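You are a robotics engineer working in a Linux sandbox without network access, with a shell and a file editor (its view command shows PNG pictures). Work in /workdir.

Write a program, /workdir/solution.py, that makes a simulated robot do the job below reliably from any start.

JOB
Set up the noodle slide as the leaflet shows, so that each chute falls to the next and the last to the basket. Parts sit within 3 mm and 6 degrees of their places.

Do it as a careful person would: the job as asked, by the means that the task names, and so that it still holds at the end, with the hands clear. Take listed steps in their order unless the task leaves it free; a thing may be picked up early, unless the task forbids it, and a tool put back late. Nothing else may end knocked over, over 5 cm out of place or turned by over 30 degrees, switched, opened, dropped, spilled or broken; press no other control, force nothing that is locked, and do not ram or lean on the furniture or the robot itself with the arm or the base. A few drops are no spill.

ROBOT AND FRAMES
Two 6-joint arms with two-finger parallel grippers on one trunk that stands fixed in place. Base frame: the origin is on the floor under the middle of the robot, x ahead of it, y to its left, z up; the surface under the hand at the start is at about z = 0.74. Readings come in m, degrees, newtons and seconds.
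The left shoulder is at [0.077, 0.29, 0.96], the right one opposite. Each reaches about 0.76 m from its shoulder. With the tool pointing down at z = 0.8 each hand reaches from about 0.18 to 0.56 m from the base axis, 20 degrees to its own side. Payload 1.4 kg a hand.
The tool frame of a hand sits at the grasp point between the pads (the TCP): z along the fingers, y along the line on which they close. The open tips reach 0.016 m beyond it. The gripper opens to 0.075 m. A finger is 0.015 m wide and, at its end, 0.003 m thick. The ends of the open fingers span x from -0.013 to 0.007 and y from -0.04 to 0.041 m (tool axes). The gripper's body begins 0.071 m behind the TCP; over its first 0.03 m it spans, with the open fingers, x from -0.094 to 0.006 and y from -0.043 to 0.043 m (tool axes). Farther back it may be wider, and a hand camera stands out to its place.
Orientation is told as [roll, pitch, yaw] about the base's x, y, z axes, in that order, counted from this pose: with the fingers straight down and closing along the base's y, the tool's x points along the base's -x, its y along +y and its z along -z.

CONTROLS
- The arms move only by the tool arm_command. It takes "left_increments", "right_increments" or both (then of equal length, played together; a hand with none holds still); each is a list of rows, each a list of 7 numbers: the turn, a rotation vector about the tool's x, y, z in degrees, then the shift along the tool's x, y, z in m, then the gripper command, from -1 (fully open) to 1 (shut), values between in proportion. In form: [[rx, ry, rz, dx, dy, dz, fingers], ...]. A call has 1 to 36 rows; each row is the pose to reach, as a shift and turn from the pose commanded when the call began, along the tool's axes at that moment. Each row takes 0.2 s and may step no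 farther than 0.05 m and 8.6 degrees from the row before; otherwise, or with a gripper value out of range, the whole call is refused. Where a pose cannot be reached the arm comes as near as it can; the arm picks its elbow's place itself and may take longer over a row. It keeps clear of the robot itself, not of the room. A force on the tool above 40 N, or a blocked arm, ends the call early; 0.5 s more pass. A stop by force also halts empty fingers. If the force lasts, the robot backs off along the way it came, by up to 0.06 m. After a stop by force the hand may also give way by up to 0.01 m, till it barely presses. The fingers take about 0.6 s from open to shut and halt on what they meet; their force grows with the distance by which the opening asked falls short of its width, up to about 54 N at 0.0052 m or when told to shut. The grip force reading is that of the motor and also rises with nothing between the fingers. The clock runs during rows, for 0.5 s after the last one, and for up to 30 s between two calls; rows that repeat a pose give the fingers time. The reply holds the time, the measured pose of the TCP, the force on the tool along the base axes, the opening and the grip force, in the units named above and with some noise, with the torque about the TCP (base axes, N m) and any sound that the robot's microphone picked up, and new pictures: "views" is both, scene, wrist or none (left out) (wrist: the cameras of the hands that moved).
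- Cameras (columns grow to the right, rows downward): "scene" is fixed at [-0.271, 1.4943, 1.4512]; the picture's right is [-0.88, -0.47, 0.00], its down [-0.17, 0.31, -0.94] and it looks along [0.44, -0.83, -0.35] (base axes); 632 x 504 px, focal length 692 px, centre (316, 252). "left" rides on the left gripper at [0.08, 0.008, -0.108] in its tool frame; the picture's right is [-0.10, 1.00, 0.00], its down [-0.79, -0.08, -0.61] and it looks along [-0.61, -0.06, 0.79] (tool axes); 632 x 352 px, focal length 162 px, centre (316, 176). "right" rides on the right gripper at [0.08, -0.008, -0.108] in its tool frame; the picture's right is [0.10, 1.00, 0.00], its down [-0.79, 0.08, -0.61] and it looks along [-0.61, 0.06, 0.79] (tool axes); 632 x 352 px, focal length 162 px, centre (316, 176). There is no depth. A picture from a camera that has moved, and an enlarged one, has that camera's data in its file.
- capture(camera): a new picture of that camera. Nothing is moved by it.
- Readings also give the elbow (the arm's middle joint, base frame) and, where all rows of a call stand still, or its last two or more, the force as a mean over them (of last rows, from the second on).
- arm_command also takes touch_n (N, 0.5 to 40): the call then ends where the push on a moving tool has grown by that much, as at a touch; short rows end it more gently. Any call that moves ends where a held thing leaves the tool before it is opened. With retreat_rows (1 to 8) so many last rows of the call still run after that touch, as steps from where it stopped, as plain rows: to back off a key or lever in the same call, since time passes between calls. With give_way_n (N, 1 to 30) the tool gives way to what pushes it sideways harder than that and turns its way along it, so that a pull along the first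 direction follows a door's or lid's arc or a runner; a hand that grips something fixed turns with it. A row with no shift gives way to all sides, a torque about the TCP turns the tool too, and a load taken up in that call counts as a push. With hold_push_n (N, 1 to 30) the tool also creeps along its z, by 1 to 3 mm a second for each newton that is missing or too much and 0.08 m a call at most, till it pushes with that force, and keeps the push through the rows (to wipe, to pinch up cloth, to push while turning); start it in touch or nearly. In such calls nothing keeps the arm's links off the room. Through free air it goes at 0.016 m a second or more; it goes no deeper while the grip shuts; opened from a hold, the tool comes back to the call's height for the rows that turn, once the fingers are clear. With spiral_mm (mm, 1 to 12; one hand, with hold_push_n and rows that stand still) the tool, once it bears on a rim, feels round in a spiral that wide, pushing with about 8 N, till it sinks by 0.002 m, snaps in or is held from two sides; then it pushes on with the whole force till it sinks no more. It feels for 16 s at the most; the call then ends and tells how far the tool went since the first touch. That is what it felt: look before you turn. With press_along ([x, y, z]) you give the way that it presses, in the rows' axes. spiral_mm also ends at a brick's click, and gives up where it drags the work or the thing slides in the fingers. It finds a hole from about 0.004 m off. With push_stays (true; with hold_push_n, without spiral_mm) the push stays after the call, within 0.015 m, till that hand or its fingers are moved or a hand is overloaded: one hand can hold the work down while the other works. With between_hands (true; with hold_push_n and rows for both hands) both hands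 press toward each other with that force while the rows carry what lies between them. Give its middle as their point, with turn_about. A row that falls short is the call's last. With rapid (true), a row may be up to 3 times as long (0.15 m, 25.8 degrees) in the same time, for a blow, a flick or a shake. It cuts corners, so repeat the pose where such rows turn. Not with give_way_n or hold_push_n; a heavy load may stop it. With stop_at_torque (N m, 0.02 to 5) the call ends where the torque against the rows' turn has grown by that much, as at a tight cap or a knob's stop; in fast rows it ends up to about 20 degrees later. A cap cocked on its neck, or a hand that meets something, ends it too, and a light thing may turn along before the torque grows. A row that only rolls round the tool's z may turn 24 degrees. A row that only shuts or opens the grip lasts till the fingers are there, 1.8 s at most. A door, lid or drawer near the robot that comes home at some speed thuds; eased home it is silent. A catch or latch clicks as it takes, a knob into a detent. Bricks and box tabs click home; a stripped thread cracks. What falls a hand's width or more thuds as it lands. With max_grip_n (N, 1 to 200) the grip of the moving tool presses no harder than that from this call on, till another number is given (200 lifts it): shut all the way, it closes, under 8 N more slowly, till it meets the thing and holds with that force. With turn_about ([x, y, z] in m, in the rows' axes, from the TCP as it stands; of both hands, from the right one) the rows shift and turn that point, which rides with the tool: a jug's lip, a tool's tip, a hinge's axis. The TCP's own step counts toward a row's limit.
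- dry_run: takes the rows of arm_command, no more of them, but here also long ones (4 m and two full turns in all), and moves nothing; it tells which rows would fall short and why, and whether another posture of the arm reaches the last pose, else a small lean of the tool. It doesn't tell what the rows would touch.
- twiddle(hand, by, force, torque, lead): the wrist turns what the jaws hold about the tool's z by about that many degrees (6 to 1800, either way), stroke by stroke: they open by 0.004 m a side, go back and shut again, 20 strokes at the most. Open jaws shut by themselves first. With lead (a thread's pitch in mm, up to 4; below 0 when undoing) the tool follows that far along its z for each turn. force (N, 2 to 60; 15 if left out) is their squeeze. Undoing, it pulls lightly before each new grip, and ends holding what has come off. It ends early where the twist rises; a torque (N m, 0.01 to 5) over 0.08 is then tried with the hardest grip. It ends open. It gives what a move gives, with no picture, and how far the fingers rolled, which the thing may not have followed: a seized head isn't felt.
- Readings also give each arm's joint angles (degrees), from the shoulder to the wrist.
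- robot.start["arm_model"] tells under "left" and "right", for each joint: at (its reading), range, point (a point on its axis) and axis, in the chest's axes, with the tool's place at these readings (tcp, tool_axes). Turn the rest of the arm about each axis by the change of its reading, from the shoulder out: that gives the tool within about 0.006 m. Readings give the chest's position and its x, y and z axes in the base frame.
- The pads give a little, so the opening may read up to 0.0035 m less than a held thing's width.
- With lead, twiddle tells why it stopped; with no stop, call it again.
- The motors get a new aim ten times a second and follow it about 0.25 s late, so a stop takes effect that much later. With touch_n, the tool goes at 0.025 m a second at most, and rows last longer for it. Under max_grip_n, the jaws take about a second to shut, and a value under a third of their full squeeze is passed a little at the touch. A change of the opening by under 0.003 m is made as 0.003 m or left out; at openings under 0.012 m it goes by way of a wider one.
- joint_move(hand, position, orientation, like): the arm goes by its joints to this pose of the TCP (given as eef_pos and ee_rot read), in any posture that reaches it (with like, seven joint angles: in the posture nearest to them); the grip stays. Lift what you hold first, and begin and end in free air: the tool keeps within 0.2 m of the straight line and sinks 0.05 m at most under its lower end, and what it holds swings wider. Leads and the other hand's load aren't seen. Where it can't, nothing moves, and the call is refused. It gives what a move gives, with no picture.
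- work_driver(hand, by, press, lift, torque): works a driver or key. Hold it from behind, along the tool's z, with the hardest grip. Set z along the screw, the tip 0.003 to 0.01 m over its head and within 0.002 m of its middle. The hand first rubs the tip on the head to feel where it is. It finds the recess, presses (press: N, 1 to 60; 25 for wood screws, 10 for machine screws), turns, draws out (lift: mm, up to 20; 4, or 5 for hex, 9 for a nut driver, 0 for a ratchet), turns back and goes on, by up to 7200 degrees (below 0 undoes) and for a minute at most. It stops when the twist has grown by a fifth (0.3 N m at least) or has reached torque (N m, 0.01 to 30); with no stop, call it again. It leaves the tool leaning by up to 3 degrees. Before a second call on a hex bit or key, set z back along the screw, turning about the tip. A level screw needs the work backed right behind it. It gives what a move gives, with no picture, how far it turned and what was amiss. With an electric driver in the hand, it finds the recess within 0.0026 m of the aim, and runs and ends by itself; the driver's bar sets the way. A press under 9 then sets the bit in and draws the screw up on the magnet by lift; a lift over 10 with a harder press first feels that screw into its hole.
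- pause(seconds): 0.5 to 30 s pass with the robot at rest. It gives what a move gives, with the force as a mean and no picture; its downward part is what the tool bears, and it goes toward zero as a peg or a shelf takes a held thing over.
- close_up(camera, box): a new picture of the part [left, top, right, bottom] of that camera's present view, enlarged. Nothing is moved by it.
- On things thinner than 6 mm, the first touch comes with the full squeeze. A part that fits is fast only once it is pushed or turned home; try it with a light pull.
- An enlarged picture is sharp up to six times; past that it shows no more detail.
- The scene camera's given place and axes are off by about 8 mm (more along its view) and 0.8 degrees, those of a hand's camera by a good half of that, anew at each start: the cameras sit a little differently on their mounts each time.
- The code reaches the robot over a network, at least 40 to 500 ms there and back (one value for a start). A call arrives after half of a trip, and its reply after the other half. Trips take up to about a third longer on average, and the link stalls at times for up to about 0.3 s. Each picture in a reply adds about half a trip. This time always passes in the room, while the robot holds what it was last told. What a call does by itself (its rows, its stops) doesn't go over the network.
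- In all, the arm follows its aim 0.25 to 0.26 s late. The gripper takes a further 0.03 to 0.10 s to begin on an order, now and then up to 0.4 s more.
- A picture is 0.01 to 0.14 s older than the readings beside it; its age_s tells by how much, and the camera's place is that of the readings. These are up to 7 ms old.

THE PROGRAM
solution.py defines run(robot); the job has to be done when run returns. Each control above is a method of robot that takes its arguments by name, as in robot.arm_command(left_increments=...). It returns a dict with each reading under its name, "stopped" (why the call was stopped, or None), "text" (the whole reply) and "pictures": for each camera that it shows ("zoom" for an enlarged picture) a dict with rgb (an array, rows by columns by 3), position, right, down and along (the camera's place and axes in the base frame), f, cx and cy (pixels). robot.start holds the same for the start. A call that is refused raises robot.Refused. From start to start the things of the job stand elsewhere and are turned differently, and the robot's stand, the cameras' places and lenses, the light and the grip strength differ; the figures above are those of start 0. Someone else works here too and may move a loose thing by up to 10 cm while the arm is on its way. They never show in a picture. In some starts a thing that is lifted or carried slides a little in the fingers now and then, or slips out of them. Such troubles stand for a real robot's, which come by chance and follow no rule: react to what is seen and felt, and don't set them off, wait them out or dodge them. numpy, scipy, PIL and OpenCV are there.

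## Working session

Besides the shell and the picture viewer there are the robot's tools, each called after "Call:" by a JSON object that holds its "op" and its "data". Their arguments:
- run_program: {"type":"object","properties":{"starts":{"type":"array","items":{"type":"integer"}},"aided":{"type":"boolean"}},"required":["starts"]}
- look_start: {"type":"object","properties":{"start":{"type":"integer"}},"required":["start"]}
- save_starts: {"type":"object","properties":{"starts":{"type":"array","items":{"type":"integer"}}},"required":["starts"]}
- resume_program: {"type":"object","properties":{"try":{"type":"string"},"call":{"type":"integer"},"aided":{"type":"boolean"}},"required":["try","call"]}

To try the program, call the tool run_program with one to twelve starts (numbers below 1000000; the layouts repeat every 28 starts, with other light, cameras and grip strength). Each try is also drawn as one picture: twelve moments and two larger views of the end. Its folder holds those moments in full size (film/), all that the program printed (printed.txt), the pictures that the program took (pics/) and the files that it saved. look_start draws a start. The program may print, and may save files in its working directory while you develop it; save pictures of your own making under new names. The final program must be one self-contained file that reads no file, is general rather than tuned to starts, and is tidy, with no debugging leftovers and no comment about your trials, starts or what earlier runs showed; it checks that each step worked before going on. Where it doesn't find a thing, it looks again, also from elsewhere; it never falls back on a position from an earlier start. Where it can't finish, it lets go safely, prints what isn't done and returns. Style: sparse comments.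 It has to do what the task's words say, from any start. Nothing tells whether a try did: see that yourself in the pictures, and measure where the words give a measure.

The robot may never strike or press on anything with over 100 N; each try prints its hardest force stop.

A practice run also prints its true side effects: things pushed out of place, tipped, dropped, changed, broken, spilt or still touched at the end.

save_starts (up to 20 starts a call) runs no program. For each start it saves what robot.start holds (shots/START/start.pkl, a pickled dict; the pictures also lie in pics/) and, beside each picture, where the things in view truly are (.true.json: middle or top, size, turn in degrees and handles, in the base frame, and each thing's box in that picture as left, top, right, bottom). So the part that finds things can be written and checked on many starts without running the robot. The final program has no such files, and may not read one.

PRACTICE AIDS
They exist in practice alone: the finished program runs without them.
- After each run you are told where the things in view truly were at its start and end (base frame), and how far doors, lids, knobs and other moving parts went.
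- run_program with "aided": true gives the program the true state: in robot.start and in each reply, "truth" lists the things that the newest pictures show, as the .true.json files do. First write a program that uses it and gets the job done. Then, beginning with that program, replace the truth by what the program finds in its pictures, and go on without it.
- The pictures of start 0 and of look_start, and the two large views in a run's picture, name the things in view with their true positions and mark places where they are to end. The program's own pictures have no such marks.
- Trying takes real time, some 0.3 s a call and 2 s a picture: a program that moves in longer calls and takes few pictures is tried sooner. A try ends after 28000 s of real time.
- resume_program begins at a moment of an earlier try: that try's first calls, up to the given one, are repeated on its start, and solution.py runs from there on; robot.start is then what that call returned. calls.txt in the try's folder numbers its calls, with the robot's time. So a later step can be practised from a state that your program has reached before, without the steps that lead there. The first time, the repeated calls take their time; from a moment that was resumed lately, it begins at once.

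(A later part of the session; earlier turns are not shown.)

```bash
cd /workdir && sed -n 1,420p src/job.py
```

```text
# ----------------------------------------------------------------------- the job

PATIENCE, MOST_SURVEYS = 40, 16
OVERVIEW = [140, 0, 492, 196]
VANTAGES = (0.34, 0.06), (0.47, 0.15), (0.34, 0.26), (0.5, 0.33), (0.34, 0.42), (0.47, 0.51)
GLANCES = (-0.08, 0.08, 0.92, -70, 5), (-0.12, 0, 0.92, 20, 10), (-0.14, 0.03, 0.89, -20, 45), (-0.03, 0.03, 0.9, -10, 30)


class Descent:
    """Takes the load straight down to its seat, a function that tells where that is by what is known now."""
    ERRORS = grid(*[np.linspace(-0.003, 0.003, 13)] * 2, [0])

    def __init__(self, arm, seat, entry, slack):
        self.arm, self.seat, self.entry, self.slack = arm, seat, entry, slack
        self.bias, self.aim, self.entered, self.height, self.runs = np.zeros(6), np.zeros(3), np.zeros(3), 0.0, 0
        self.odds, self.grip = np.exp(-0.5 * (norm(self.ERRORS) / 0.0012) ** 2), arm.held.T

    def miss(self):
        return misfit(self.arm.held.place(), moved(self.seat(), self.aim))

    def aligned(self, leave):
        return norm(self.miss()[:2]) < leave * self.slack and norm(self.miss()[3:]) < leave * rad(3)

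    def move(self, *heights, rest=4):
        tools = [displaced(moved(self.seat(), self.aim + h * EZ), self.bias) @ inv(self.arm.held.T) for h in heights]
        if norm(offset(self.arm.fk(self.arm.solve(tools[-1])) @ self.arm.hand.T @ self.arm.fingers.T, tools[-1])[:3]) > 0.003:
            raise Setback('the place is out of reach')
        self.height = heights[-1]
        self.arm.straight(*tools, pace=0.006, rest=rest)

    def line_up(self, look):
        """Ends just above the rim. The joints stick, so each correction takes a fresh run-up."""
        for n in range(24):
            height, leave = self.entry + (0.0045 if self.runs else 0.01), 0.35 + 0.02 * n
            self.move(height + 0.014, height)
            self.runs += 1
            say('  rehearse', 1000 * height, mmdeg(self.miss()), self.aligned(leave), self.arm.force)  #DBG
            if look and self.runs > 1 and self.aligned(leave + 0.3):
                look()
                look = None
            error = self.miss() - np.r_[height * EZ, 0, 0, 0]
            if norm(error[:3]) > (0.012 if self.runs > 1 else 0.018):
                raise Setback('the hand does not come to the place')
            if self.runs > 1 and self.aligned(leave) and self.miss()[2] > self.entry + 0.0005:
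                while self.aligned(leave + 0.15) and self.miss()[2] > self.entry + 0.002 + 0.0002 * n and self.height > self.entry - 0.004:
                    self.move(self.height - 0.003, rest=3)
                    say('  creep', 1000 * self.height, mmdeg(self.miss()), self.arm.force)  #DBG
                if self.aligned(leave + 0.15):
                    return
            self.bias -= error * max(1 / self.runs, 0.35, min(norm(error[:2]) / 0.004, 0.8))

    def press(self, push):
        """Goes down till home or held up."""
        lag, self.entered = self.miss()[2] - self.height, self.miss()[:3] * (EX + EY) + self.aim
        self.grip = self.arm.held.T
        while self.miss()[2] > 0.0005 and self.miss()[2] - self.height < lag + push:
            lag = min(lag, self.miss()[2] - self.height)
            self.move(self.height - 0.003, rest=2)
            say('  step', 1000 * self.height, mmdeg(self.miss()), self.arm.force)  #DBG
            if norm(self.miss()[:2]) > self.slack + (0.001 if self.miss()[2] > self.entry - 0.003 else 0.0025):
                break

    def left(self):
        """How far the highest point of the load's foot is from home."""
        kind = self.arm.held.kind
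        say('  pressed', mmdeg(self.miss()), 1000 * (self.miss()[2] + norm(self.miss()[3:5]) * (0.005 if kind.pegged else kind.shape.high[1])))  #DBG
        return self.miss()[2] + norm(self.miss()[3:5]) * (0.005 if kind.pegged else kind.shape.high[1])

    def back_off(self):
        """After coming down on the rim: aims at where the opening is now likeliest to be."""
        part = self.arm.held
        raised = np.cross(EZ, misfit(part.place(), part.parent.place() @ self.grip)[3:]) * (not part.kind.pegged)
        say('  BLOCKED', 1000 * self.entered[:2], deg(raised[:2]))  #DBG
        self.move(self.entry + 0.015)
        self.odds *= 1 - 0.95 * self.chance(self.entered)
        if norm(raised) > rad(2):
            self.odds *= 0.05 + ramp((self.entered + self.ERRORS) @ unit(raised), 0, self.slack)
        self.aim = self.ERRORS[(self.chance(self.ERRORS[:, None]) @ self.odds).argmax()]

    def chance(self, d):
        """Of going in when this far off, for each error that the measurement may have."""
        return ramp(norm(d + self.ERRORS), 1.4 * self.slack, 0.3 * self.slack)


class Job:
    def __init__(self, robot):
        self.belief, self.rng = Belief(), np.random.default_rng(0)
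        self.mishaps = Setback, robot.Refused, ValueError, IndexError
        self.arms = [Arm(robot, side, self.belief) for side in ('left', 'right')]
        self.arms[0].other, self.arms[1].other = self.arms[::-1]
        camera = Body(camera_of(robot.start['pictures']['scene']))
        self.scene = Eye(robot, 'scene', self.belief.add(camera, spread([0.008, 0.008, 0.015], 0.8)))
        self.base, self.slots = Part(BASE, np.eye(4)), leaflet_steps()
        self.things, self.shunned, self.surveys, self.stop, self.origin = [], [], 0, None, None
        self.stale, self.fresh, self.lost, self.checked, self.tries, self.watcher = True, False, False, False, 0, None

    def solids(self, without=None):
        return FURNITURE + [block for thing in self.things if thing is not without for block in thing.solids()]

    def fitted(self):
        return [slot.part for slot in self.slots if slot.part]

    def loose(self):
        return [thing for thing in self.things if thing.kind in STOCK and thing.parent is None]

    def support(self, slot):
        return slot.on.part if slot.on else self.base

    def seat(self, slot):
        """Where the slot is now; the way round is taken from the base, for its support may have gone in turned."""
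        T, home = self.support(slot).place(), self.base.place() @ (slot.on.home if slot.on else np.eye(4))
        turned_back = T @ self.support(slot).kind.turns
        return turned_back[norm(offset(home, turned_back)[:, 3:]).argmin()] @ slot.T

    def go(self, arm, goal):
        self.dismiss()
        if np.abs(arm.other.q - arm.other.parking).max() > rad(8):
            self.travel(arm.other, arm.other.parking)
        self.travel(arm, goal)

    def travel(self, arm, goal):
        solids = self.solids(arm.held) + arm.other.bulk(arm.other.q, 0.04)
        for margin in 0.022, 0.014, 0.007:
            path = route(arm, goal, max(arm.width, arm.opening), solids, margin, self.rng)
            if path is not None:
                say('  go', arm.side, len(path), margin, where(arm.fk(goal)))  #DBG
                return arm.follow(*path[:, None])
        raise Setback('no clear way')

    def watch(self, arm, seat):
        """Lets the idle hand look on while this one fits its load."""
        for q in lookouts(arm, seat, self.scene.camera.T[:3, 3], self.solids(arm.held))[:9:4]:
            with contextlib.suppress(Setback):
                arm.other.opening = NARROW
                self.travel(arm.other, q)
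                self.watcher = arm.other
                return

    def dismiss(self):
        watcher, self.watcher = self.watcher, None
        if watcher:
            self.travel(watcher, watcher.parking)

    def park(self):
        self.dismiss()
        for arm in self.arms:
            self.travel(arm, arm.parking)

    def vantage(self, arm, p, heading, lean):
        """Takes the camera to look from about there; False if that cannot be done."""
        q = arm.ik(pose(hand_axes(rad(heading), rad(lean + np.arange(0, 45, 3))), np.add(p, np.outer([0, 0.04, 0.08], EZ))[:, None]))
        q = q[arm.margin(q) > rad(6)]
        q = q[gaps(arm, q, OPEN, self.solids()) > 0.025] if len(q) else q
        if len(q):
            arm.opening = OPEN
            self.go(arm, q[0])
        return len(q) > 0

    def scene_view(self, points):
        self.belief.loosen(self.scene.camera, spread(0.0003, 0.02))
        picture = self.scene.picture(self.scene.whole.box_round(points))
        return View(picture, self.scene.camera, self.scene.whole.grey, self.arms[0].outside + self.arms[1].outside)

    def hand_views(self, arm, points):
        return [a.view(points) for a in (arm, self.watcher) if a]

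    def all_views(self, arm, points):
        return self.hand_views(arm, points) + [self.scene_view(points)]

    def look(self, views, sought, reaches):
        self.belief.fit(views, self.things, sought, reaches)
        snap(self, views, sought)  #DBG

    # ---- getting the bearings

    def find_base(self, view):
        blue = likeness(view.smooth, view.grey)[..., BLUE] > 0.6
        labels = ndimage.label(ndimage.binary_opening(blue, np.ones((3, 3))))[0]
        before, tries = self.belief.save(), []
        for label in 1 + np.argsort(-np.bincount(labels.ravel())[1:])[:2]:
            points = view.on_level(np.argwhere(labels == label)[:, ::-1], TABLE + 0.015)
            middle, _, angle = cv2.minAreaRect(points[:, :2].astype(np.float32))
            for turn in range(4):
                self.base.T = upright((*middle, TABLE), rad(angle + 90 * turn))
                self.belief.add(self.base, spread([0.03, 0.03, 0.0002], [0.03, 0.03, 8]))
                self.belief.fit([view], [self.base] + self.fitted(), [self.base], (60, 30, 12, 4))
                tries.append((self.base.match * (self.base.seen > 150), self.belief.save()))
                self.belief.restore(before)
        match, best = max(tries + [(0, before)], key=lambda t: t[0])
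        say('base', [round(t[0], 2) for t in tries])  #DBG
        self.belief.restore(best if match > 0.7 else before)
        return match > 0.7

    def calibrate(self):
        """Learns the errors of joints and cameras by looking at the base from several sides."""
        for arm in self.arms:
            for x, y in (0.33, 0.1), (0.3, 0), (0.38, 0.2):
                self.vantage(arm, (x, y * arm.sign, 1.01), -20 * arm.sign, 15)
                if self.things or self.find_base(arm.view(box=[105, 0, 527, 234])):
                    break
            else:
                raise Setback('the base is not to be seen')
            self.things = [self.base]
            self.look([arm.view(self.base.corners(0.03))], [self.base], (60, 30, 12, 4))
            x, y = self.base.T[:2, 3]
            for dx, dy, z, heading, lean in GLANCES:
                if self.vantage(arm, (x + dx, y + dy * arm.sign, z), heading * arm.sign, lean):
                    self.look([arm.view(self.base.corners(0.02))], [self.base], (40, 16, 6, 3))
            view = arm.view(apply(arm.tool, CORNERS * (0.01, 0.05, 0.02)))
            view.screen = []
            self.belief.fit([view], [arm.fingers], [arm.fingers], (24, 10, 4))
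            say('calibrated', arm.side, self.base.match, arm.fingers.match, deg(arm.joints.error), where(self.base.T))  #DBG
            self.vantage(arm, (0.34, 0.06 * arm.sign, 1.01), 0, 15)

    def check_base(self):
        self.park()
        before = self.belief.save()
        self.belief.loosen(self.base, spread([0.002, 0.002, 0], [0, 0, 0.5]))
        self.look([self.scene_view(self.base.corners(0.05))], [self.base], (60, 24, 10, 4))
        say('scene', self.base.match, self.base.seen, where(self.base.T))  #DBG
        if self.base.match < 0.6:
            self.belief.restore(before)
            self.find_base(self.scene_view(self.base.corners(0.12)))
        self.lost = False

    def look_round(self, vantages):
        """Views from above, each with a camera of its own that stays where it was."""
        self.check_base()
        views = []
        for arm in self.arms:
            for x, y in vantages + self.rng.uniform((-0.07, -0.03), 0.03, (len(vantages), 2)) * (self.surveys > 0):
                if self.vantage(arm, (x, y * arm.sign, 1.01), 0, 15):
                    views.append(arm.view(box=OVERVIEW))
                    self.look(views[-1:], [self.base], (16, 8, 3))
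                    views[-1].camera = self.belief.freeze(arm.eye.camera)
                    views[-1].screen = [Body(inv(arm.eye.camera.T), b.shape, views[-1].camera) for b in (arm.hand, arm.fingers)]
            self.travel(arm, arm.parking)
        self.forget(*self.loose())
        self.review(views + [self.scene_view(np.r_[self.base.corners(0.08), self.base.corners() + 0.26 * EZ])])
        self.belief.drop(*[view.camera for view in views])
        return views

    def survey(self):
        """Finds the trays, the leaflet and all parts that are not in place."""
        survey = Survey(self.look_round(VANTAGES), (0.2, -0.75), (0.85, 0.8))
        self.things = [thing for thing in self.things if thing.kind not in FIXTURES]
        for kind in FIXTURES + (CHUTE, POST, CUP, BASKET, PUMP, SPOUT, DISH, RISER):
            missing = STOCK.get(kind, 1) - sum(thing.kind is kind for thing in self.things)
            find(survey, self.things, kind, missing, 0.6 if self.surveys % 2 == 0 else 0.5)
        self.surveys, self.stale, self.fresh = self.surveys + 1, False, True

    def forget(self, *parts):
        self.belief.drop(*parts)
        self.things = [thing for thing in self.things if thing not in parts]

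    def lose(self, arm):
        self.forget(arm.held)
        arm.held, self.stale = None, True

    def seated(self, slot, part):
        """Whether the part has gone home; if so, it is from now on taken to ride on its support."""
        homes = self.seat(slot) @ part.kind.turns
        home = homes[norm(offset(homes, part.place())[:, 3:]).argmin()]
        d = offset(home, part.place())
        say('  seated?', slot.name, mmdeg(d), part.match, part.seen, true_of(part, self.base))  #DBG
        if norm(d[:2]) > 0.005 or d[2] > 0.0028 or norm(d[3:5]) > part.kind.play[3] + rad(4) or abs(d[5]) > rad(8) and not part.kind.round:
            return False
        if part.kind is SPOUT:  #DBG
            say('  riser leans', mmdeg(offset(slot.on.part.home, slot.on.part.T)))  #DBG
        self.belief.hang(part, self.support(slot))
        part.home = inv(part.parent.place()) @ home
        return True

    def rest(self, *parts, wobble=np.inf):
        """Parts that have gone home keep within the play of their places."""
        for part in parts:
            play = np.minimum(part.kind.play, [1, 1, 1, wobble, wobble, 1])
            part.T = nudge(part.home, np.clip(offset(part.home, part.T), -play, play))
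            self.belief.add(part, np.diag(0.6 * play) ** 2)

    def take_stock(self, slot, views):
        """Looks for a part in or on a slot; False if there is none."""
        seat = self.seat(slot)
        doubt = level_doubt(seat, [0.001, 0.001, 0.002], [1.5, 1.5, 2]) + spread(0, np.r_[deg(slot.kind.play[3:5]) / 2, 0])
        snug = doubt * np.outer(*[[1, 1, 0.2, 1, 1, 1]] * 2)
        part = settle(views, self.things, Part(slot.kind, seat), [seat], snug, (16, 8, 4))
        proud = settle(views, self.things, Part(slot.kind, seat), moved(seat, np.outer([0.25, 0.6, 1], slot.kind.entry * EZ)), doubt, (16, 8, 4))
        say('  snug/proud', part.detail, proud.detail, mmdeg(offset(seat, proud.T)))  #DBG
        part, doubt = (proud, doubt) if proud.detail > part.detail + 0.03 else (part, snug)
        say('  stock', slot.name, part.match, part.seen)  #DBG
        if part.match < 0.5 or part.seen < 40:
            return False
        self.things.append(self.belief.add(part, doubt))
        self.look(views, [part] + self.support(slot).chain(), (5, 3))
        signs = [socket_shows(view, self.things, part) for view in views] if slot.kind is PUMP else [0]
        say('  socket', signs) if slot.kind is PUMP else None  #DBG
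        if max(signs) <= 0 and min(signs) < 0:
            self.belief.drop(part)
        elif self.seated(slot, part):
            self.rest(part)
            slot.part = part
        return True

    def review(self, views):
        """Goes through the slots, from the bottom up, to see which are filled."""
        for part in self.fitted():
            self.belief.loosen(part, spread([0.0005, 0.0005, 0.001], 1))
        self.look(views, [self.base] + self.fitted(), (10, 6, 3))
        for slot in self.slots:
            if slot.part and (slot.on and not slot.on.part or slot.part.seen > 60 and slot.part.match < 0.35 or not self.seated(slot, slot.part)):
                say('GONE', slot.name, slot.part.match, slot.part.seen)  #DBG
                self.forget(slot.part)
                slot.part, self.stale = None, True
        self.rest(*self.fitted())
        for slot in self.slots:
            if not slot.part and self.support(slot):
                self.take_stock(slot, views)

    # ---- handling

    def face(self, arm, part, way, backs):
        """Takes the camera to look down at a part in that direction; False if that cannot be done."""
        above = np.r_[part.corners().mean(0)[:2], max(part.corners()[:, 2].max() + 0.07, TABLE + 0.14)]
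        way = unit(way * (EX + EY))
        return any(self.vantage(arm, above - back * way + rise * EZ, deg(math.atan2(way[1], way[0])), 0) for back, rise in backs)

    def find_socket(self, arm, pump, view):
        """The pump is as high as it is wide, so only its socket tells which face is the top. Gives the last view taken."""
        flips, others = inv(pump.T) @ lookalikes(pump), [thing for thing in self.things if thing is not pump]

        def signs_in(view):
            seen = settle([view], others, Part(PUMP, pump.T), [pump.T], level_doubt(pump.T, 0.004, 2), (24, 10, 4))
            return np.array([socket_shows(view, others + [seen], seen) * (seen.match > 0.6) for seen.T in seen.T @ flips])

        signs = signs_in(view)
        if signs.max() < 0.5:
            signs = signs + signs_in(self.scene_view(pump.corners(0.03)))
        for k, top in enumerate((pump.T @ flips)[:, :3, 2]):
            if signs.max() < 0.5 and signs[k] > -0.5 and abs(top[2]) < 0.5 and any(
                    self.face(arm, pump, about(EZ, rad(angle)) @ -top, [(0.09, 0)]) for angle in (0, 45, -45)):
                view = arm.view(pump.corners(0.03))
                signs = signs + signs_in(view)
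        say('  sockets', signs)  #DBG
        pump.T = pump.T @ flips[(signs + self.rng.uniform(0, 0.2, len(signs))).argmax()]
        return view

    def inspect(self, arm, part):
        """Measures a part from above, and sees whether its neighbours are still where they were."""
        centre = apply(part.T, part.shape.middle)
        if not self.face(arm, part, centre - arm.root, [(0.02, 0), (0.08, 0), (0.05, 0.1), (0.15, 0.05), (0.22, 0.1)]):
            raise Setback('the %s cannot be looked at' % part.kind.name)
        before, starts, view = part.T, lookalikes(part), arm.view(part.corners(0.03))
        doubt = level_doubt(before, [0.005, 0.005, 0.0012], [1, 1, 6]) + spread(0, [0, 0, 8])
        settle([view], self.things, part, starts, doubt, (40, 20, 8, 4))
        if part.match < 0.85:
            say('  tight', part.match, part.detail)  #DBG
            starts, doubt = [part.T] + list(starts), doubt + level_doubt(before, [0.01, 0.01, 0.004], 0)
            starts = [cast_about([view], self.things, part, doubt, 90) for part.T in starts]
            settle([view], self.things, part, starts, doubt, (10, 4))
        if part.match < 0.85:
            say('  wide', part.match, part.detail)  #DBG
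            leaning = tumble([view], self.things, part)
            doubt = doubt if leaning is None else leaning
        say('  inspect', part.match, part.seen, mmdeg(offset(before, part.T)), where(part.T), true_of(part, self.base))  #DBG
        if part.match < 0.5 or norm(apply(part.T, part.shape.middle) - centre) > 0.035:
            snap(self, [view], [part])  #DBG
            part.T = before
            raise Setback('the %s is not where it was' % part.kind.name)
        if part.kind is PUMP:
            view = self.find_socket(arm, part, view)
            doubt = level_doubt(part.T, [0.005, 0.005, 0.002], [2, 2, 6])
        self.belief.add(part, doubt)
        self.look([view], [part], (12, 6, 3))
        near = [other for other in self.loose() if other is not part and norm((other.T - part.T)[:2, 3]) < 0.17]
        if near and not self.fresh:
            view = arm.view(np.concatenate([other.corners(0.01) for other in near]))
            for other in near:
                copy = settle([view], [t for t in self.things if t is not other], Part(other.kind, other.T), [other.T],
                              level_doubt(other.T, [0.004, 0.004, 0.001], [1, 1, 5]), (16, 8, 4))
                say('  near', other.kind.name, copy.match, copy.seen)  #DBG
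                if copy.seen > 50 and copy.match < 0.35:
                    raise Setback('the %s has been moved' % other.kind.name)

    def pick(self, arm, part, g):
        kind = part.kind
        arm.opening = kind.openings[g]
        self.go(arm, arm.solve(part.T @ kind.grasps[g] @ shift(z=-BACK)))
        before, view, saved = part.T, arm.view(part.corners(0.015)), self.belief.save()
        self.belief.loosen(part, level_doubt(part.T, [0.0015, 0.0015, 0.0008], 0.3))
        self.look([view], [part], (24, 10, 4))
        if part.match < 0.7:
            other, doubt = Part(kind, before), level_doubt(before, 0.004, 4)
            others = [t for t in self.things if t is not part]
            cast_about([view], others + [other], other, doubt, 60)
            say('  wide', part.match, part.detail)  #DBG
            if settle([view], others, other, [other.T], doubt, (10, 4)).detail > part.detail + 0.05:
                self.belief.restore(saved)
                part.T = other.T
                self.belief.add(part, doubt)
                self.look([view], [part], (6, 3))
        change, tool = offset(before, part.T), part.T @ kind.grasps[g]
        say('  close', part.match, part.seen, mmdeg(change), where(part.T), true_of(part, self.base))  #DBG
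        if part.match < 0.5:
            self.shunned.append((arm, before @ kind.grasps[g]))
            self.belief.restore(saved)
            self.belief.drop(part)
            raise Setback('the %s is not seen clearly' % kind.name)
        if norm(change[:3]) > 0.007 or norm(change[3:]) > rad(5):
            return
        self.shunned.append((arm, tool))
        near = tool @ shift(z=-0.025)
        arm.straight(near, pace=0.012, rest=3)
        bias = -misfit(arm.tool, near)
        for _ in range(3):
            arm.straight(displaced(tool, bias), pace=0.006, rest=3)
            miss = misfit(arm.tool, tool)
            say('  reach', mmdeg(bias), mmdeg(miss))  #DBG
            if norm(miss[:3]) < 0.002:
```

```bash
cd /workdir && sed -n 420,680p src/job.py
```

```text
            if norm(miss[:3]) < 0.002:
                break
            bias -= 0.7 * miss
        arm.grip(0, kind.force)
        say('  width', 1000 * arm.width, 1000 * kind.widths[g])  #DBG
        if abs(arm.width - kind.widths[g]) > 0.005 or arm.width < 0.0006:
            arm.grip(kind.openings[g])
            self.belief.drop(part)
            raise Setback('the %s is not in the fingers' % kind.name)
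        arm.held, arm.held_width, self.origin, self.fresh, self.tries = part, arm.width, part.T, False, 0
        self.belief.hang(part, arm.fingers)
        self.belief.loosen(part, felt_at(part.T, spread([0.0008, 0.002, 0.0005], [2, 0.7, 2])))
        before = part.T
        self.look([arm.view(part.corners(0.005))], [part], (20, 10, 4))
        say('  gripped', part.match, mmdeg(offset(inv(before), inv(part.T))), sd(self.belief.doubt_of(part, arm.fingers)))  #DBG
        arm.straight(moved(displaced(tool, bias), (kind.entry + LIFT) * EZ), pace=0.008, rest=0)

    def check_hold(self, arm, *views):
        """Finds the load anew if it has slid in the fingers."""
        part, tries = arm.held, []
        before, corners = part.T, part.corners()
        sights = np.array([unit(corners - view.camera.place()[:3, 3]) for view in views])
        slide = level_doubt(part.place(), [0.001, 0.001, 0.003], 0) + felt_at(part.T, spread([0.002, 0.0003, 0.002], [1.5, 5, 1.5]))
        down = np.r_[-part.place()[2, :3], 0, 0, 0]
        visible = sum(Outline(view, part, self.things).rim.sum() for view in views)
        if visible < 25:
            say('  blind')  #DBG
            return self.belief.loosen(part, slide)
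        swings = [(14, carried(part.T)[:, 4] * rad(angle)) for angle in (3, -3, 6, -6, 10, -10) if len(views) > 1]
        starts = [(reach, np.zeros(6)) for reach in (0, 24, 70)] + swings
        for n in range(len(starts) + 24 * (len(views) == 1)):
            if n >= len(starts) and max(t[1] for t in tries) > 0.75:
                break
            reach, step = starts[n] if n < len(starts) else (40, self.rng.multivariate_normal(down * self.rng.uniform(0, 0.022), 2 * slide))
            part.step(step)
            if reach:
                cast_about(views, self.things, part, slide * (reach / 35) ** 2, reach)
            fit(views, self.things, [part], [part], slide / 4, (8, 4) if reach else (4, 3))
            slid = norm(np.cross(sights, part.corners() - corners)).mean(1).max() > 0.001
            tries.append((part.detail * ramp(part.seen / visible, 0, 0.6) - 0.05 * (reach > 0), part.match, slid, part.T))
            part.T = before
        _, match, slid, after = max(tries, key=lambda t: t[0])
        say('  in hand', len(views), np.array([t[0] for t in tries[:3]]), len(tries), match, 'SLID' * int(slid), mmdeg(offset(inv(before), inv(after))))  #DBG
        if match < 0.3:
            snap(self, views, [part])  #DBG
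            if arm.width < min(0.004, arm.held_width / 2):
                self.lose(arm)
            raise Setback('the %s is not to be seen in the fingers' % part.kind.name)
        part.T = after if slid else before
        self.belief.loosen(part, slide * (1 if slid else 0.05))

    def measure(self, arm, seat, supports, first=False):
        """Measures the load against its place, with the hands' cameras and the scene's."""
        part = arm.held
        points = np.r_[part.corners(0.006), apply(seat, CORNERS * 0.025)]
        views = self.all_views(arm, points) + (self.hand_views(arm, self.base.corners(0.01)) if first else [])
        self.belief.loosen(self.base, spread([0.0003, 0.0003, 0], [0, 0, 0.1]))
        self.check_hold(arm, views[0])
        saved = self.belief.save()
        for reaches in (24, 10, 5, 3), (80, 30, 12, 4):
            self.look(views, [part] + supports, reaches)
            say('  measured', *['%.2f/%d' % (b.match, b.seen) for b in [part] + supports], sd(self.belief.doubt_of(part, supports[0])), true_of(part, self.base))  #DBG
            if all(body.seen < 100 or body.match > 0.4 for body in supports):
                break
            self.belief.restore(saved)
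        else:
            self.stale = self.lost = True
            raise Setback('the place of the %s is not where it was' % part.kind.name)
        if part.match < 0.8:  # the hand's own camera hardly sees its load swing between the pads
            self.belief.restore(saved)
            self.look(views, supports, reaches)
            self.check_hold(arm, *views)
            self.look(views, [part] + supports, (8, 5, 3))
            say('  remeasured', *['%.2f/%d' % (b.match, b.seen) for b in [part] + supports], true_of(part, self.base))  #DBG

    def shaken(self, arm, supports, wobble=rad(0.5)):
        """Allows for what a touch may have shifted. With no weight on it, even the riser stands upright."""
        self.belief.loosen(arm.hand, spread(0.001, 0.3))
        self.belief.loosen(self.base, spread([0.001, 0.001, 0], [0, 0, 0.3]))
        self.rest(*supports[:-1], wobble=wobble)

    def insert(self, arm, seat, supports):
        part = arm.held
        descent = Descent(arm, seat, part.kind.entry, part.kind.slack)
        self.rest(*supports[:-1], wobble=rad(0.5))
        self.watch(arm, seat())
        self.measure(arm, seat(), supports, first=True)
        for _ in range(6):
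            descent.line_up(lambda: self.measure(arm, seat(), supports))
            descent.press(0.006 if part.kind.pegged else 0.004)
            self.check_hold(arm, arm.view(part.corners(0.006)))
            if descent.left() < part.kind.entry - 0.004:
                self.shaken(arm, supports)
                self.measure(arm, seat(), supports)
                if descent.left() < 0.0045:
                    return
            descent.back_off()
            self.shaken(arm, supports)
        raise Setback('the %s does not go in' % part.kind.name)

    def rock(self, arm, slot, opening):
        """The spout's weight tips the riser in its socket unless that has been rocked back first; even then it may."""
        part, riser = arm.held, self.support(slot)
        riser.T = riser.home
        seat, foot = self.seat(slot), apply(riser.place(), PEG_HEIGHT / 1000 * EZ)
        droop = pose(about(EY, rad(3)))
        tool = moved(seat, (misfit(part.place(), seat)[2] + 0.001) * EZ) @ droop @ inv(part.T)
        others = [thing for thing in self.things if thing not in (part, riser)]

        def tipped(T, angle):
            R = about(seat[:3, 1], rad(angle))
            return pose(R, foot - R @ foot) @ T

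        arm.straight(arm.tool, pace=0.003, rest=2)
        for n in range(7):
            arm.ease(tipped(tool, -6), 0.003)
            arm.ease(tipped(tool, -2.5), 0.002)
            arm.straight(tipped(arm.target, 1.8), pace=0.002, rest=2)
            arm.creep(moved(tool, 0.001 * (1, 2, 0)[n % 3] * seat[:3, 0]), seat[:3, 0])
            say('  rocked', mmdeg(offset(seat, part.place())), arm.force)  #DBG
            arm.grip(opening, rows=16)
            views = self.all_views(arm, part.corners(0.02))
            free = settle(views, others, Part(SPOUT, seat), [tipped(seat, angle) @ droop for angle in (0, 1.5, 3)],
                          spread([0.003, 0.003, 0.001], 2), (20, 10, 4))
            say('  let go', free.match, free.detail, mmdeg(offset(seat, free.T)), true_of(riser, self.base))  #DBG
            if norm(misfit(free.T, seat)[:2]) < 0.0025 + 0.0005 * n or free.match < 0.5 or n == 6:
                return
            arm.ease(free.T @ inv(part.T), 0.0015)
            arm.grip(0, SPOUT.force)
            if abs(arm.width - arm.held_width) > 0.004:
                return

    def set_down(self, arm, spot):
        descent = Descent(arm, spot, 0.0045, 0.01)
        self.check_hold(arm, arm.view(arm.held.corners(0.006)))
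        descent.line_up(None)
        descent.press(0.003)

    def put(self, arm, slot, aside=False):
        """Takes the load to its slot or its planned stop; failing that, to any free place."""
        part, kind = arm.held, arm.held.kind
        solids, openings = self.solids(part), np.minimum(arm.held_width + np.array([0.019, 0.011]), OPEN)
        lay_flat = apply(self.origin, part.shape.points)[:, 2].min() < TABLE + 0.008 and kind is not RISER
        choices = [lambda: [self.stop], lambda: [self.origin] * int(lay_flat),
                   lambda: spots(part, self.things, kind.rests[:kind is not RISER]), lambda: spots(part, self.things, kind.rests[1:]),
                   lambda: spots(part, self.things, [kind.resting(hand_axes(0, rad(20)) @ part.T[:3, :3])])]
        for stops in (choice() for choice in choices[aside:]):
            if stops:
                seats = np.array([self.seat(slot) if stop is None else stop for stop in stops])[:, None] @ kind.turns
                tools = (seats @ inv(part.T)).reshape(-1, 4, 4)
                costs = np.array([rate(arm, tools, np.full(len(tools), o), kind.entry, solids) for o in openings]) + [[0], [2]]
                costs += 0.3 * norm(np.nan_to_num(arm.ik(tools))[:, 4:])
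                if np.isfinite(costs.min()):
                    break
        else:
            raise Setback('nowhere to put the %s' % kind.name)
        o, n, k = np.unravel_index(costs.argmin(), (2,) + seats.shape[:2])
        stop = stops[n]
        say('put', slot.name, 'slot' if stop is None else where(stop), costs.min())  #DBG

        def seat():
            return (self.seat(slot) if stop is None else stop) @ kind.turns[k]

        self.go(arm, arm.solve(moved(seat(), (kind.entry + LIFT) * EZ) @ inv(part.T)))
        if stop is None:
            self.insert(arm, seat, self.support(slot).chain())
            if kind is SPOUT:
                self.rock(arm, slot, openings[o])
        else:
            self.set_down(arm, seat)
        left_at = part.place()
        arm.grip(openings[o])
        arm.held = None
        self.belief.drop(part)
        part.parent, part.T = None, left_at if stop is None else seat()
        arm.straight(arm.tool @ shift(z=-BACK), pace=0.012)
        if stop is None:
            self.confirm(arm, slot, part)

    def confirm(self, arm, slot, part):
        points, supports = part.corners(0.02), self.support(slot).chain()
        views = self.all_views(arm, points)
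        self.shaken(arm, supports, np.inf)
        self.look(views, supports, (40, 16, 8, 4))
        self.forget(part)
        if not self.take_stock(slot, views):
            self.things.append(part)
        self.shunned = []
        if not slot.part:
            raise Setback('the %s is not seated' % part.kind.name)

    def advance(self, slot):
        self.checked = False
        for arm in self.arms:
            if arm.held:
                self.tries += 1
                if self.lost and self.tries < 3:
                    return self.check_base()
                return self.put(arm, slot, aside=self.lost or self.tries > (8 if slot.kind is RISER else 3))
        if self.stale:
            return self.survey()
        parts = [part for part in self.loose() if part.kind is slot.kind]
        astray = [part for part in parts if level_at(part.corners(), [self.base]) > TABLE and part.corners()[:, 2].min() > TABLE + 0.004]
        stage = plan(self.arms, self.things, astray or parts, self.seat(slot), self.shunned)
        stage = stage or parts and make_room(self.arms, self.things, parts, self.seat(slot))
        if not stage:
            raise Setback('no %s within reach' % slot.kind.name)
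        part, arm, g, self.stop = stage
        say('PICK' if part in self.belief.bodies else '  aim', self.slots.index(slot), slot.name, arm.side, where(part.T), 'lean', deg(np.arccos(-0.9999 * (part.T @ part.kind.grasps[g])[2, 2])), 1000 * part.kind.widths[g], self.stop is not None and where(self.stop))  #DBG
        if part in self.belief.bodies:
            self.pick(arm, part, g)
        else:
            self.inspect(arm, part)

    def recover(self):
        """Gets the hands clear; with nothing in them, everything is looked at anew."""
        for arm in self.arms:
            if arm.held and abs(arm.width - arm.held_width) > min(0.005, arm.held_width / 2):
                self.lose(arm)
        self.stale = self.stale or not any(arm.held for arm in self.arms)
        for arm in self.arms:
            if gaps(arm, arm.q[None], arm.width, self.solids(arm.held), arm.held)[0] < 0.005:
                arm.straight(moved(arm.tool, LIFT * EZ) if arm.held else arm.tool @ shift(z=-BACK), pace=0.008)

    def work(self):
        setbacks, troubled = 0, False
        while setbacks < PATIENCE and self.surveys < MOST_SURVEYS:
            slot = next((slot for slot in self.slots if not slot.part), None)
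            try:
                if troubled:
                    troubled = False
                    self.recover()
                elif not self.things:
                    self.calibrate()
                elif slot:
                    self.advance(slot)
                elif not self.checked:
                    self.look_round(VANTAGES[:3])
                    self.checked = True
                else:
                    return
            except self.mishaps:
                say('SETBACK', __import__('sys').exception(), '' if isinstance(__import__('sys').exception(), Setback) else __import__('traceback').format_exc())  #DBG
                setbacks, troubled = setbacks + 1, True
        self.let_go(slot)
        print('Not in place:', ', '.join(slot.name for slot in self.slots if not slot.part))

    def let_go(self, slot):
        for arm in sorted(self.arms, key=lambda arm: not arm.held) * 3:
            with contextlib.suppress(*self.mishaps):
                self.recover()
                if arm.held:
                    self.put(arm, slot, aside=True)
                self.dismiss()
                self.travel(arm, arm.parking)


def run(robot):
    Job(robot).work()
```

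```bash
cd /workdir && cat src/plan.py src/arm.py
```

```text
# ---------------------------------------------------------------------- planning

BACK, LIFT, SAG, HOP = 0.06, 0.028, 0.015, 7.0
FURNITURE = [solid(2000, 2000, 0, 1000 * TABLE), solid(168, 450, 0, 868), rod(60, 0, 2000),
             rod(70, 0, 1000, (60, 300)), rod(70, 0, 1000, (60, -300))]


def gaps(arm, q, width, solids, load=None):
    """The room left round the arm, the hand and its load, for rows of joint angles."""
    (centres, radii), n = arm.balls(q, width), len(arm.BALLS)
    groups = [(centres[:, :n], radii[:n]), (centres[:, n:], radii[n:])]
    if load:
        skin = apply(arm.fk(q) @ load.T, load.kind.skin)
        groups += [(skin, 0.005), (skin - SAG * EZ, 0.005)]
    return np.min([clearance(c, r, solids) for c, r in groups], 0)


def rate(arm, tools, openings, entry, solids):
    """The cost of working at each tool pose: coming or going along the fingers, and straight up or down."""
    ways = [tools, moved(tools, 0.006 * EZ), moved(tools, (entry + LIFT) * EZ), tools @ shift(z=-BACK / 2), tools @ shift(z=-BACK)]
    q, cost = arm.ik(np.stack(ways, 1)), np.full(len(tools), np.inf)
    margin = arm.margin(q).min(1)
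    for opening in np.unique(openings):
        k = np.flatnonzero((margin > rad(3)) & (openings == opening))
        if len(k):
            gap = gaps(arm, q[k].reshape(-1, 6), opening, solids).reshape(len(k), -1)
            tight = ramp(gap[:, 1:].min(1), 0.01, 0) ** 2 + ramp(margin[k], rad(18), rad(3)) ** 2
            tight += ramp(q[k, :, 2].min(1), rad(-38), rad(-67)) ** 2
            cost[k] = np.where(gap.min(1) > 0, 5 * tight, np.inf)
    return cost


def grasp_costs(arm, kind, T, solids, dearest=np.inf):
    costs, k = np.full(len(kind.costs), np.inf), kind.costs < dearest
    costs[k] = rate(arm, T @ kind.grasps[k], kind.openings[k], kind.entry, solids) + kind.costs[k] / 2
    return costs


def by_family(kind, costs):
    """The least cost among grasps that the part's symmetry makes alike."""
    least = np.full(kind.family.max() + 1, np.inf)
    np.minimum.at(least, kind.family, costs)
    return least


def spots(part, things, rests):
    """Free places, spread over the trays and the table's front, where a part can be set down."""
    kind, others = part.kind, [t for t in things if t is not part]
    solids, out = [block for t in others for block in t.solids()], []
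    for rest in rests:
        span = 2 * math.pi / (len(kind.turns) if abs(rest[2, 2]) > 0.99 else 1)
        for yaw in np.arange(0, span - 0.01, rad(45)):
            places = grid(np.arange(0.29, 0.62, 0.02), np.arange(-0.5, 0.51, 0.02), [TABLE])
            places[:, 2] = [level_at(p, others) for p in places]
            poses = upright(places, yaw) @ rest
            skin = apply(poses, kind.skin)
            strip = (places[:, 0] < 0.38) & (np.abs(places[:, 1]) < 0.35) & (skin[..., 0].min(1) > 0.26)
            usable = np.where(places[:, 2] > TABLE, places[:, 2] < TABLE + 0.01, strip)
            room = clearance(skin + 0.001 * EZ, 0, solids)
            skin[..., 2] = TABLE + 0.04
            free = np.where(usable & (room > 0), clearance(skin, 0, solids, 0.06), 0)
            for _ in range(8):
                k = free.argmax()
                if free[k] > 0.015:
                    out.append(poses[k])
                    free[norm(places - places[k]) < 0.11] = 0
    return out


def plan(arms, things, parts, slot, shunned=()):
    """The first stage of the cheapest way of one of the parts to the slot: part, arm, grasp, and a stop if it needs one."""
    best = np.inf, None
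    for rests, dearest, content in (0, 1, 1.5), (0, 9, HOP + 1), (1, 3, 3 * HOP), (4, 9, 0):
        for part in parts:
            kind, solids = part.kind, FURNITURE + [block for t in things if t is not part for block in t.solids()]
            poses = [part.place(), slot] + spots(part, things, kind.rests[kind is RISER:rests])
            costs = np.array([[grasp_costs(arm, kind, T, solids, dearest) for T in poses] for arm in arms])
            costs[:, 1] += 3 * HOP * kind.rough
            for arm, grasp in shunned:
                costs[arms.index(arm), 0] += 6 * (norm(offset(grasp, part.place() @ kind.grasps) * [30, 30, 30, 3, 3, 3]) < 1)
            least = np.array([[by_family(kind, row) for row in rows] for rows in costs])
            stage = np.array([(least[:, [k]] + least).min((0, 2)) for k in range(len(poses))]) + HOP
            left = csgraph.dijkstra(np.where(np.isfinite(stage), stage, 0), indices=1)
            total = costs[:, :1] + least[..., kind.family] + np.r_[np.inf, left[1:]][:, None]
            a, k, g = np.unravel_index(total.argmin(), total.shape)
            best = min(best, (total[a, k, g], (part, arms[a], g, poses[k] if k > 1 else None)), key=lambda b: b[0])
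            if rests and best[0] < content:
                break
        if best[0] < content:
            break
    return best[1]


def make_room(arms, things, parts, slot):
    """The first stage of setting aside a loose thing that keeps the hands from the parts."""
    def away(T):
        return min(norm((T - part.T)[:2, 3]) for part in parts)

    others = [t for t in things if t.kind in STOCK and t.parent is None and t not in parts and away(t.T) < 0.15]
    for other in sorted(others, key=lambda t: away(t.T)):
        if plan(arms, [t for t in things if t is not other], parts, slot):
            stops = [T for T in spots(other, things, other.kind.rests[other.kind is RISER:][:1]) if away(T) > 0.15]
            for stop in sorted(stops, key=away)[:5]:
                stage = plan(arms, things, [other], stop)
                if stage:
                    return *stage[:3], stop if stage[3] is None else stage[3]


def in_sight(eyes, joint, inner, solids):
    """How much of a joint is seen from each eye; what lies within `inner` of it does not count as in the way."""
    ways = eyes - joint
    steps = np.linspace(inner, np.minimum(norm(ways) - 0.03, 0.6), 40).T[..., None] * unit(ways)[:, None]
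    sides = 0.012 * unit(np.cross(ways, EZ))[:, None]
    return np.mean([clearance(joint + steps + s * sides, 0, solids, 0.001) > 0 for s in (-1, 0, 1)], 0)


def lookouts(arm, seat, scene, solids):
    """Joint angles, best first, with which the idle arm sees across the other cameras' lines to the seat of this arm's load."""
    idle, kind, tool = arm.other, arm.held.kind, seat @ inv(arm.held.T)
    joint, inner = apply(seat, kind.entry * EZ), 0.025 if kind.pegged else norm(kind.shape.high[:2]) + 0.01
    heading, rise, far, k = grid(rad(np.arange(0, 360, 10)), rad([8, 16, 24, 33]), [0.25, 0.32, 0.4, 0.5], range(5)).T
    aside, lean = rad([(0, 42), (35, 42), (-35, 42), (35, 62), (-35, 62)])[k.astype(int)].T
    eyes = joint - far[:, None] * (about(EZ, heading) @ about(EY, rise))[..., 0]
    q = idle.ik(pose(hand_axes(heading + aside, lean - rise), eyes) @ pose(p=-idle.mount[:3, 3]))
    q, eyes = (a[(idle.margin(q) > rad(8)) & (eyes[:, 0] < 0.62)] for a in (q, eyes))
    working = arm.solve(np.array([moved(tool, (kind.entry + 0.004) * EZ), tool @ shift(z=-BACK)]))
    beam = cans(joint + np.outer(np.arange(0.1, 0.7, 0.04), unit(scene - joint)), [0.02] * 15)
    low = solid(2000, 2000, 0, 1000 * TABLE + 60)
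    free = gaps(idle, q, NARROW, solids + beam + [low] + arm.bulk(arm.q, 0.06) + arm.bulk(working[0], 0.06) + arm.bulk(working[1], 0.06)) > 0.025
    q, eyes = q[free], eyes[free]
    others = np.array([scene, apply(arm.fk(working[0]), arm.mount[:3, 3])])
    hiding = solids + placed(kind.solids, moved(seat, (kind.entry + 0.004) * EZ)) + cans(*arm.balls(working[0], arm.width))
    seen = in_sight(np.r_[others, eyes], joint, inner, hiding)
    ways = unit((np.r_[others, eyes] - joint) * (EX + EY))
    across = (1 - (ways[2:] @ ways[:2].T) ** 2) @ (seen[:2] * (1, 0.4) + 0.1)
    worth = seen[2:] ** 2 * (0.15 + across) * norm((eyes - joint)[:, :2]) / norm(eyes - joint) ** 2
    say('  lookouts', len(q), seen[:2], *[(round(worth[k], 1), round(seen[2 + k], 1), round(across[k], 1), (1000 * (eyes[k] - joint)).round()) for k in np.argsort(-worth)[:1]])  #DBG
    return q[np.argsort(-worth)[:(worth > 0).sum()]]


def route(arm, goal, width, solids, margin, rng):
    """Joint angles to pass through on a clear way to the goal, or None."""
    load, count, ends = arm.held, 240, np.array([arm.q, goal])
    stir = rng.normal(size=(count, 6)) * rad([15, 25, 20, 10, 15, 15]) * rng.uniform(0.1, 1, (count, 1))
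    stir[:, 1] = -np.abs(stir[:, 1])
    stir[:, 3] -= (stir[:, 1] + stir[:, 2]) * rng.uniform(0.3, 1, count)
    nodes = ends[0] + np.outer(rng.uniform(-0.5, 1.5, count).clip(0, 1), ends[1] - ends[0]) + stir
    ways_out = np.r_[np.outer([0.03, 0.06, 0.09], EZ), rng.uniform((-0.09, -0.06, 0), (0.02, 0.06, 0.1), (12, 3))]
    nodes = np.concatenate([nodes, *arm.ik(moved(arm.fk(ends), ways_out[:, None]))])
    nodes = nodes[arm.margin(nodes) > rad(6)]
    tips, room = arm.fk(ends)[:, :3, 3], gaps(arm, ends, width, solids, load) - 0.002

    def tipped(q):
        return tilt_of(arm.fk(q) @ load.T) if load and load.kind is DISH else np.zeros(len(q))

    def clear(q):
        need = (room + 10 * margin * norm(arm.fk(q)[:, None, :3, 3] - tips)).min(1).clip(max=margin)
        return (gaps(arm, q, width, solids, load) >= need) & (tipped(q) < tipped(ends).max() + rad(15))

    nodes = np.r_[ends, nodes[clear(nodes)]]
    places = arm.fk(nodes)[:, :3, 3]
    length = norm(places[:, None] - places) + 0.15 * norm(nodes[:, None] - nodes)
    low = ramp(places[:, 2] - TABLE, 0.13, 0.05)
    cost, checked = length + 0.04 + 1.5 * (low[:, None] + low) * norm(places[:, None, :2] - places[:, :2]), set()
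    for _ in range(400):
        far, onward = csgraph.dijkstra(cost, indices=1, return_predecessors=True)
        if not np.isfinite(far[0]):
            break
        path = [0]
        while path[-1] != 1:
            path.append(onward[path[-1]])
        for a, b in zip(path, path[1:]):
            if (a, b) not in checked and not clear(np.linspace(nodes[a], nodes[b], int(length[a, b] / 0.012) + 3)).all():
                cost[a, b] = cost[b, a] = np.inf
                cost[[a, b]] += 0.03
                cost[:, [a, b]] += 0.03
                break
            checked.add((a, b))
        else:
            return nodes[path[1:]]


# -------------------------------------------------------------------- the robot

class Setback(Exception):
    """A step that did not work out."""


def camera_of(picture):
    U, _, V = np.linalg.svd(np.c_[picture['right'], picture['down'], picture['along']])
    return pose(U @ V, picture['position'])


class Eye:
    def __init__(self, robot, name, camera):
        self.robot, self.name, self.camera = robot, name, camera
        first = robot.start['pictures'][name]
        self.whole = View(first, camera, grey_of(first['rgb']))

    def picture(self, box):
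        return self.robot.close_up(camera=self.name, box=box)['pictures']['zoom']


class Joints(Body):
    """The tool's pose by the joints' readings, whose errors are learnt."""

    def __init__(self, arm):
        super().__init__(None)
        self.arm, self.read, self.error = arm, np.zeros(6), np.zeros(6)

    def step(self, d):
        self.error = self.error + d
        self.T = self.arm.fk(self.read + self.error)

    def lever(self, place):
        return carried(inv(self.T) @ place) @ self.arm.jacobian(self.read + self.error)


class Arm(Chain):
    """Angles are the true ones: the readings with the learnt errors put right."""
    FLEX = spread(0.0008, 0.2)
    BALLS = [(1, (0.02, 0, 0.17), 0.06), (2, (0.04, 0, 0.29), 0.06), (2, (0.11, 0, 0.324), 0.05),
             (2, (0.19, 0, 0.324), 0.05), (2, (0.265, 0, 0.324), 0.055), (3, (0.3, 0, 0.36), 0.045),
             (3, (0.339, 0, 0.384), 0.05)]

    def __init__(self, robot, side, belief):
        self.robot, self.side, self.belief, self.sign = robot, side, belief, 1 if side == 'left' else -1
        super().__init__(self.sign)
        self.joints = belief.add(Joints(self), np.eye(6) * rad(2) ** 2)
        self.hand = belief.add(Body(np.eye(4), PALM, self.joints), self.FLEX)
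        self.fingers = belief.add(Body(np.eye(4), None, self.hand), spread(0.0006, 0.3))
        self.outside, self.other = [self.hand, self.fingers, Body(np.eye(4), CAMERA_HOUSING, self.hand)], None
        self.note(robot.start)
        self.aim, self.opening, self.held, self.held_width = self.reading, OPEN, None, 0.0
        self.mount = inv(self.reading) @ camera_of(robot.start['pictures'][side])
        self.eye = Eye(robot, side, belief.add(Body(self.mount, None, self.hand), spread(0.004, 0.5)))
        self.parking = rad([25 * self.sign, -35, 25, 25, 0, 0])

    @property
    def q(self):
        return self.joints.read + self.joints.error

    @property
    def tool(self):
        return self.fingers.place()

    @property
    def target(self):
        return self.fk(self.ik(self.aim) + self.joints.error) @ self.hand.T @ self.fingers.T

    def solve(self, tools):
        """Joint angles that come as near to the tool poses as the joints allow."""
        q = self.ik(tools @ inv(self.hand.T @ self.fingers.T), math.cos(rad(12)))
        return np.clip(q, self.LOW + self.joints.error + rad(1), self.HIGH + self.joints.error - rad(1))

    def note(self, reply):
        turn = Rotation.from_euler('xyz', reply[self.side + '_ee_rot'], degrees=True).as_matrix()
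        self.width, self.force = reply[self.side + '_width'], np.array(reply[self.side + '_ft_force'])
        self.fingers.shape = fingers_shape(self.width)
        before = self.joints.read
        self.read(pose(turn @ TOOL_DOWN, reply[self.side + '_eef_pos']))
        keep = 0.95 * math.exp(-norm(self.joints.read - before) / rad(25))
        self.hand.T = blend(np.eye(4), self.hand.T, keep)
        self.belief.loosen(self.hand, (1 - keep ** 2) * self.FLEX, keep)

    def read(self, T):
        q = self.ik(T)
        self.reading, self.joints.read = T, q if np.isfinite(q).all() else self.joints.read
        self.joints.step(0)

    def balls(self, q, width):
        """Balls that fill the arm and the hand, for rows of joint angles."""
        links, (centres, radii) = self.links(q), hand_balls(width)
        centres = [apply(links[k], [point]) for k, point, _ in self.BALLS] + [apply(links[-1] @ self.HOME, centres)]
        return np.concatenate(centres, -2), np.r_[[r for _, _, r in self.BALLS], radii]

    def bulk(self, q, spare):
        """What the other arm has to keep out of."""
        centres, radii = self.balls(q, self.width)
        some = (radii > 0.02) | (np.arange(len(radii)) % 5 == 0)
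        return cans(centres[some], radii[some] + spare)

    def view(self, points=None, box=None):
        picture = self.eye.picture(box or self.eye.whole.box_round(points))
        self.read(camera_of(picture) @ inv(self.mount))
        return View(picture, self.eye.camera, self.eye.whole.grey, [self.hand, self.fingers] + self.other.outside)

    def send(self, poses, **options):
        """Rows toward poses as they would be read."""
        fingers = 1 - 2 * self.opening / OPEN
        rows = [[float(v) for v in (*deg(d[3:]), *d[:3], fingers)] for d in offset(self.aim, np.array(poses))]
        try:
            reply = self.robot.arm_command(**{self.side + '_increments': rows}, **options)
        except self.robot.Refused as why:
            raise Setback(why)
        self.note(reply)
        self.aim = self.reading if reply['stopped'] else poses[-1]
        if reply['stopped']:
            raise Setback(reply['stopped'])

    def rows(self, start, path, pace):
        """Rows along a path of joint angles, easing in and out."""
        path = np.concatenate([np.linspace(a, b, int(np.abs(b - a).max() / rad(3)) + 2)[1:]
                               for a, b in zip([self.ik(start) + self.joints.error, *path], path)])
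        poses = np.r_[[start], self.fk(path - self.joints.error)]
        gaps = offset(poses[:-1], poses[1:])
        length = np.r_[0, np.cumsum(np.maximum(norm(gaps[:, :3]), norm(gaps[:, 3:]) / rad(200)) / pace + 1e-9)]
        count = int(length[-1]) + (3 if length[-1] > 0.7 else 1)
        speed = np.minimum(np.minimum(np.arange(count) + 1, np.arange(count)[::-1] + 1), 3)
        s = np.interp(np.cumsum(speed) / speed.sum() * length[-1], length, np.arange(len(length)))
        k = np.minimum(s.astype(int), len(gaps) - 1)
        return list(nudge(poses[k], gaps[k] * (s - k)[:, None]))

    def follow(self, *legs, pace=0.03, rest=4, **options):
        """Goes along paths of joint angles, one after the other, and comes to rest."""
        rows = [self.aim]
        for leg in legs:
            rows += self.rows(rows[-1], leg, pace)
        rows = rows[1:] + rows[-1:] * rest
        for k in range(0, len(rows), 36):
            self.send(rows[k:k + 36], **options)
        lag = offset(self.aim, self.reading)
        if norm(lag[:3]) > 0.02 or norm(lag[3:]) > rad(5):
            say('LAG', mmdeg(lag))  #DBG
            self.aim = self.reading
            raise Setback('the arm fell short')

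    def straight(self, *tools, **options):
        """Goes in straight lines through tool poses."""
        tools = [self.target, *tools]
        self.follow(*[self.solve(blend(a, b, np.linspace(0, 1, 7)[1:])) for a, b in zip(tools, tools[1:])], **options)

    def ease(self, tool, within):
        """Goes slowly to a tool pose and makes up for the lag."""
        aim = moved(tool, -0.5 * misfit(self.tool, self.target)[:3])
        for _ in range(4):
            self.straight(aim, pace=0.003, rest=2)
            miss = misfit(self.tool, tool)[:3]
            if norm(miss) < within:
                break
            aim = moved(aim, -0.6 * miss)

    def creep(self, tool, way):
        """Comes up to a tool pose from behind in small steps, and never goes back."""
        aim = self.target
        for _ in range(20):
            miss = misfit(self.tool, tool)[:3]
            short = -miss @ way
            if short < 0.0005:
                break
            aim = moved(aim, way * np.clip(0.4 * short, 0.0005, 0.002) - 0.25 * (miss + short * way))
            self.straight(aim, pace=0.002, rest=2)

    def grip(self, opening, force=200, rows=4):
        self.opening = opening
        self.send([self.aim] * rows, max_grip_n=force)
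```

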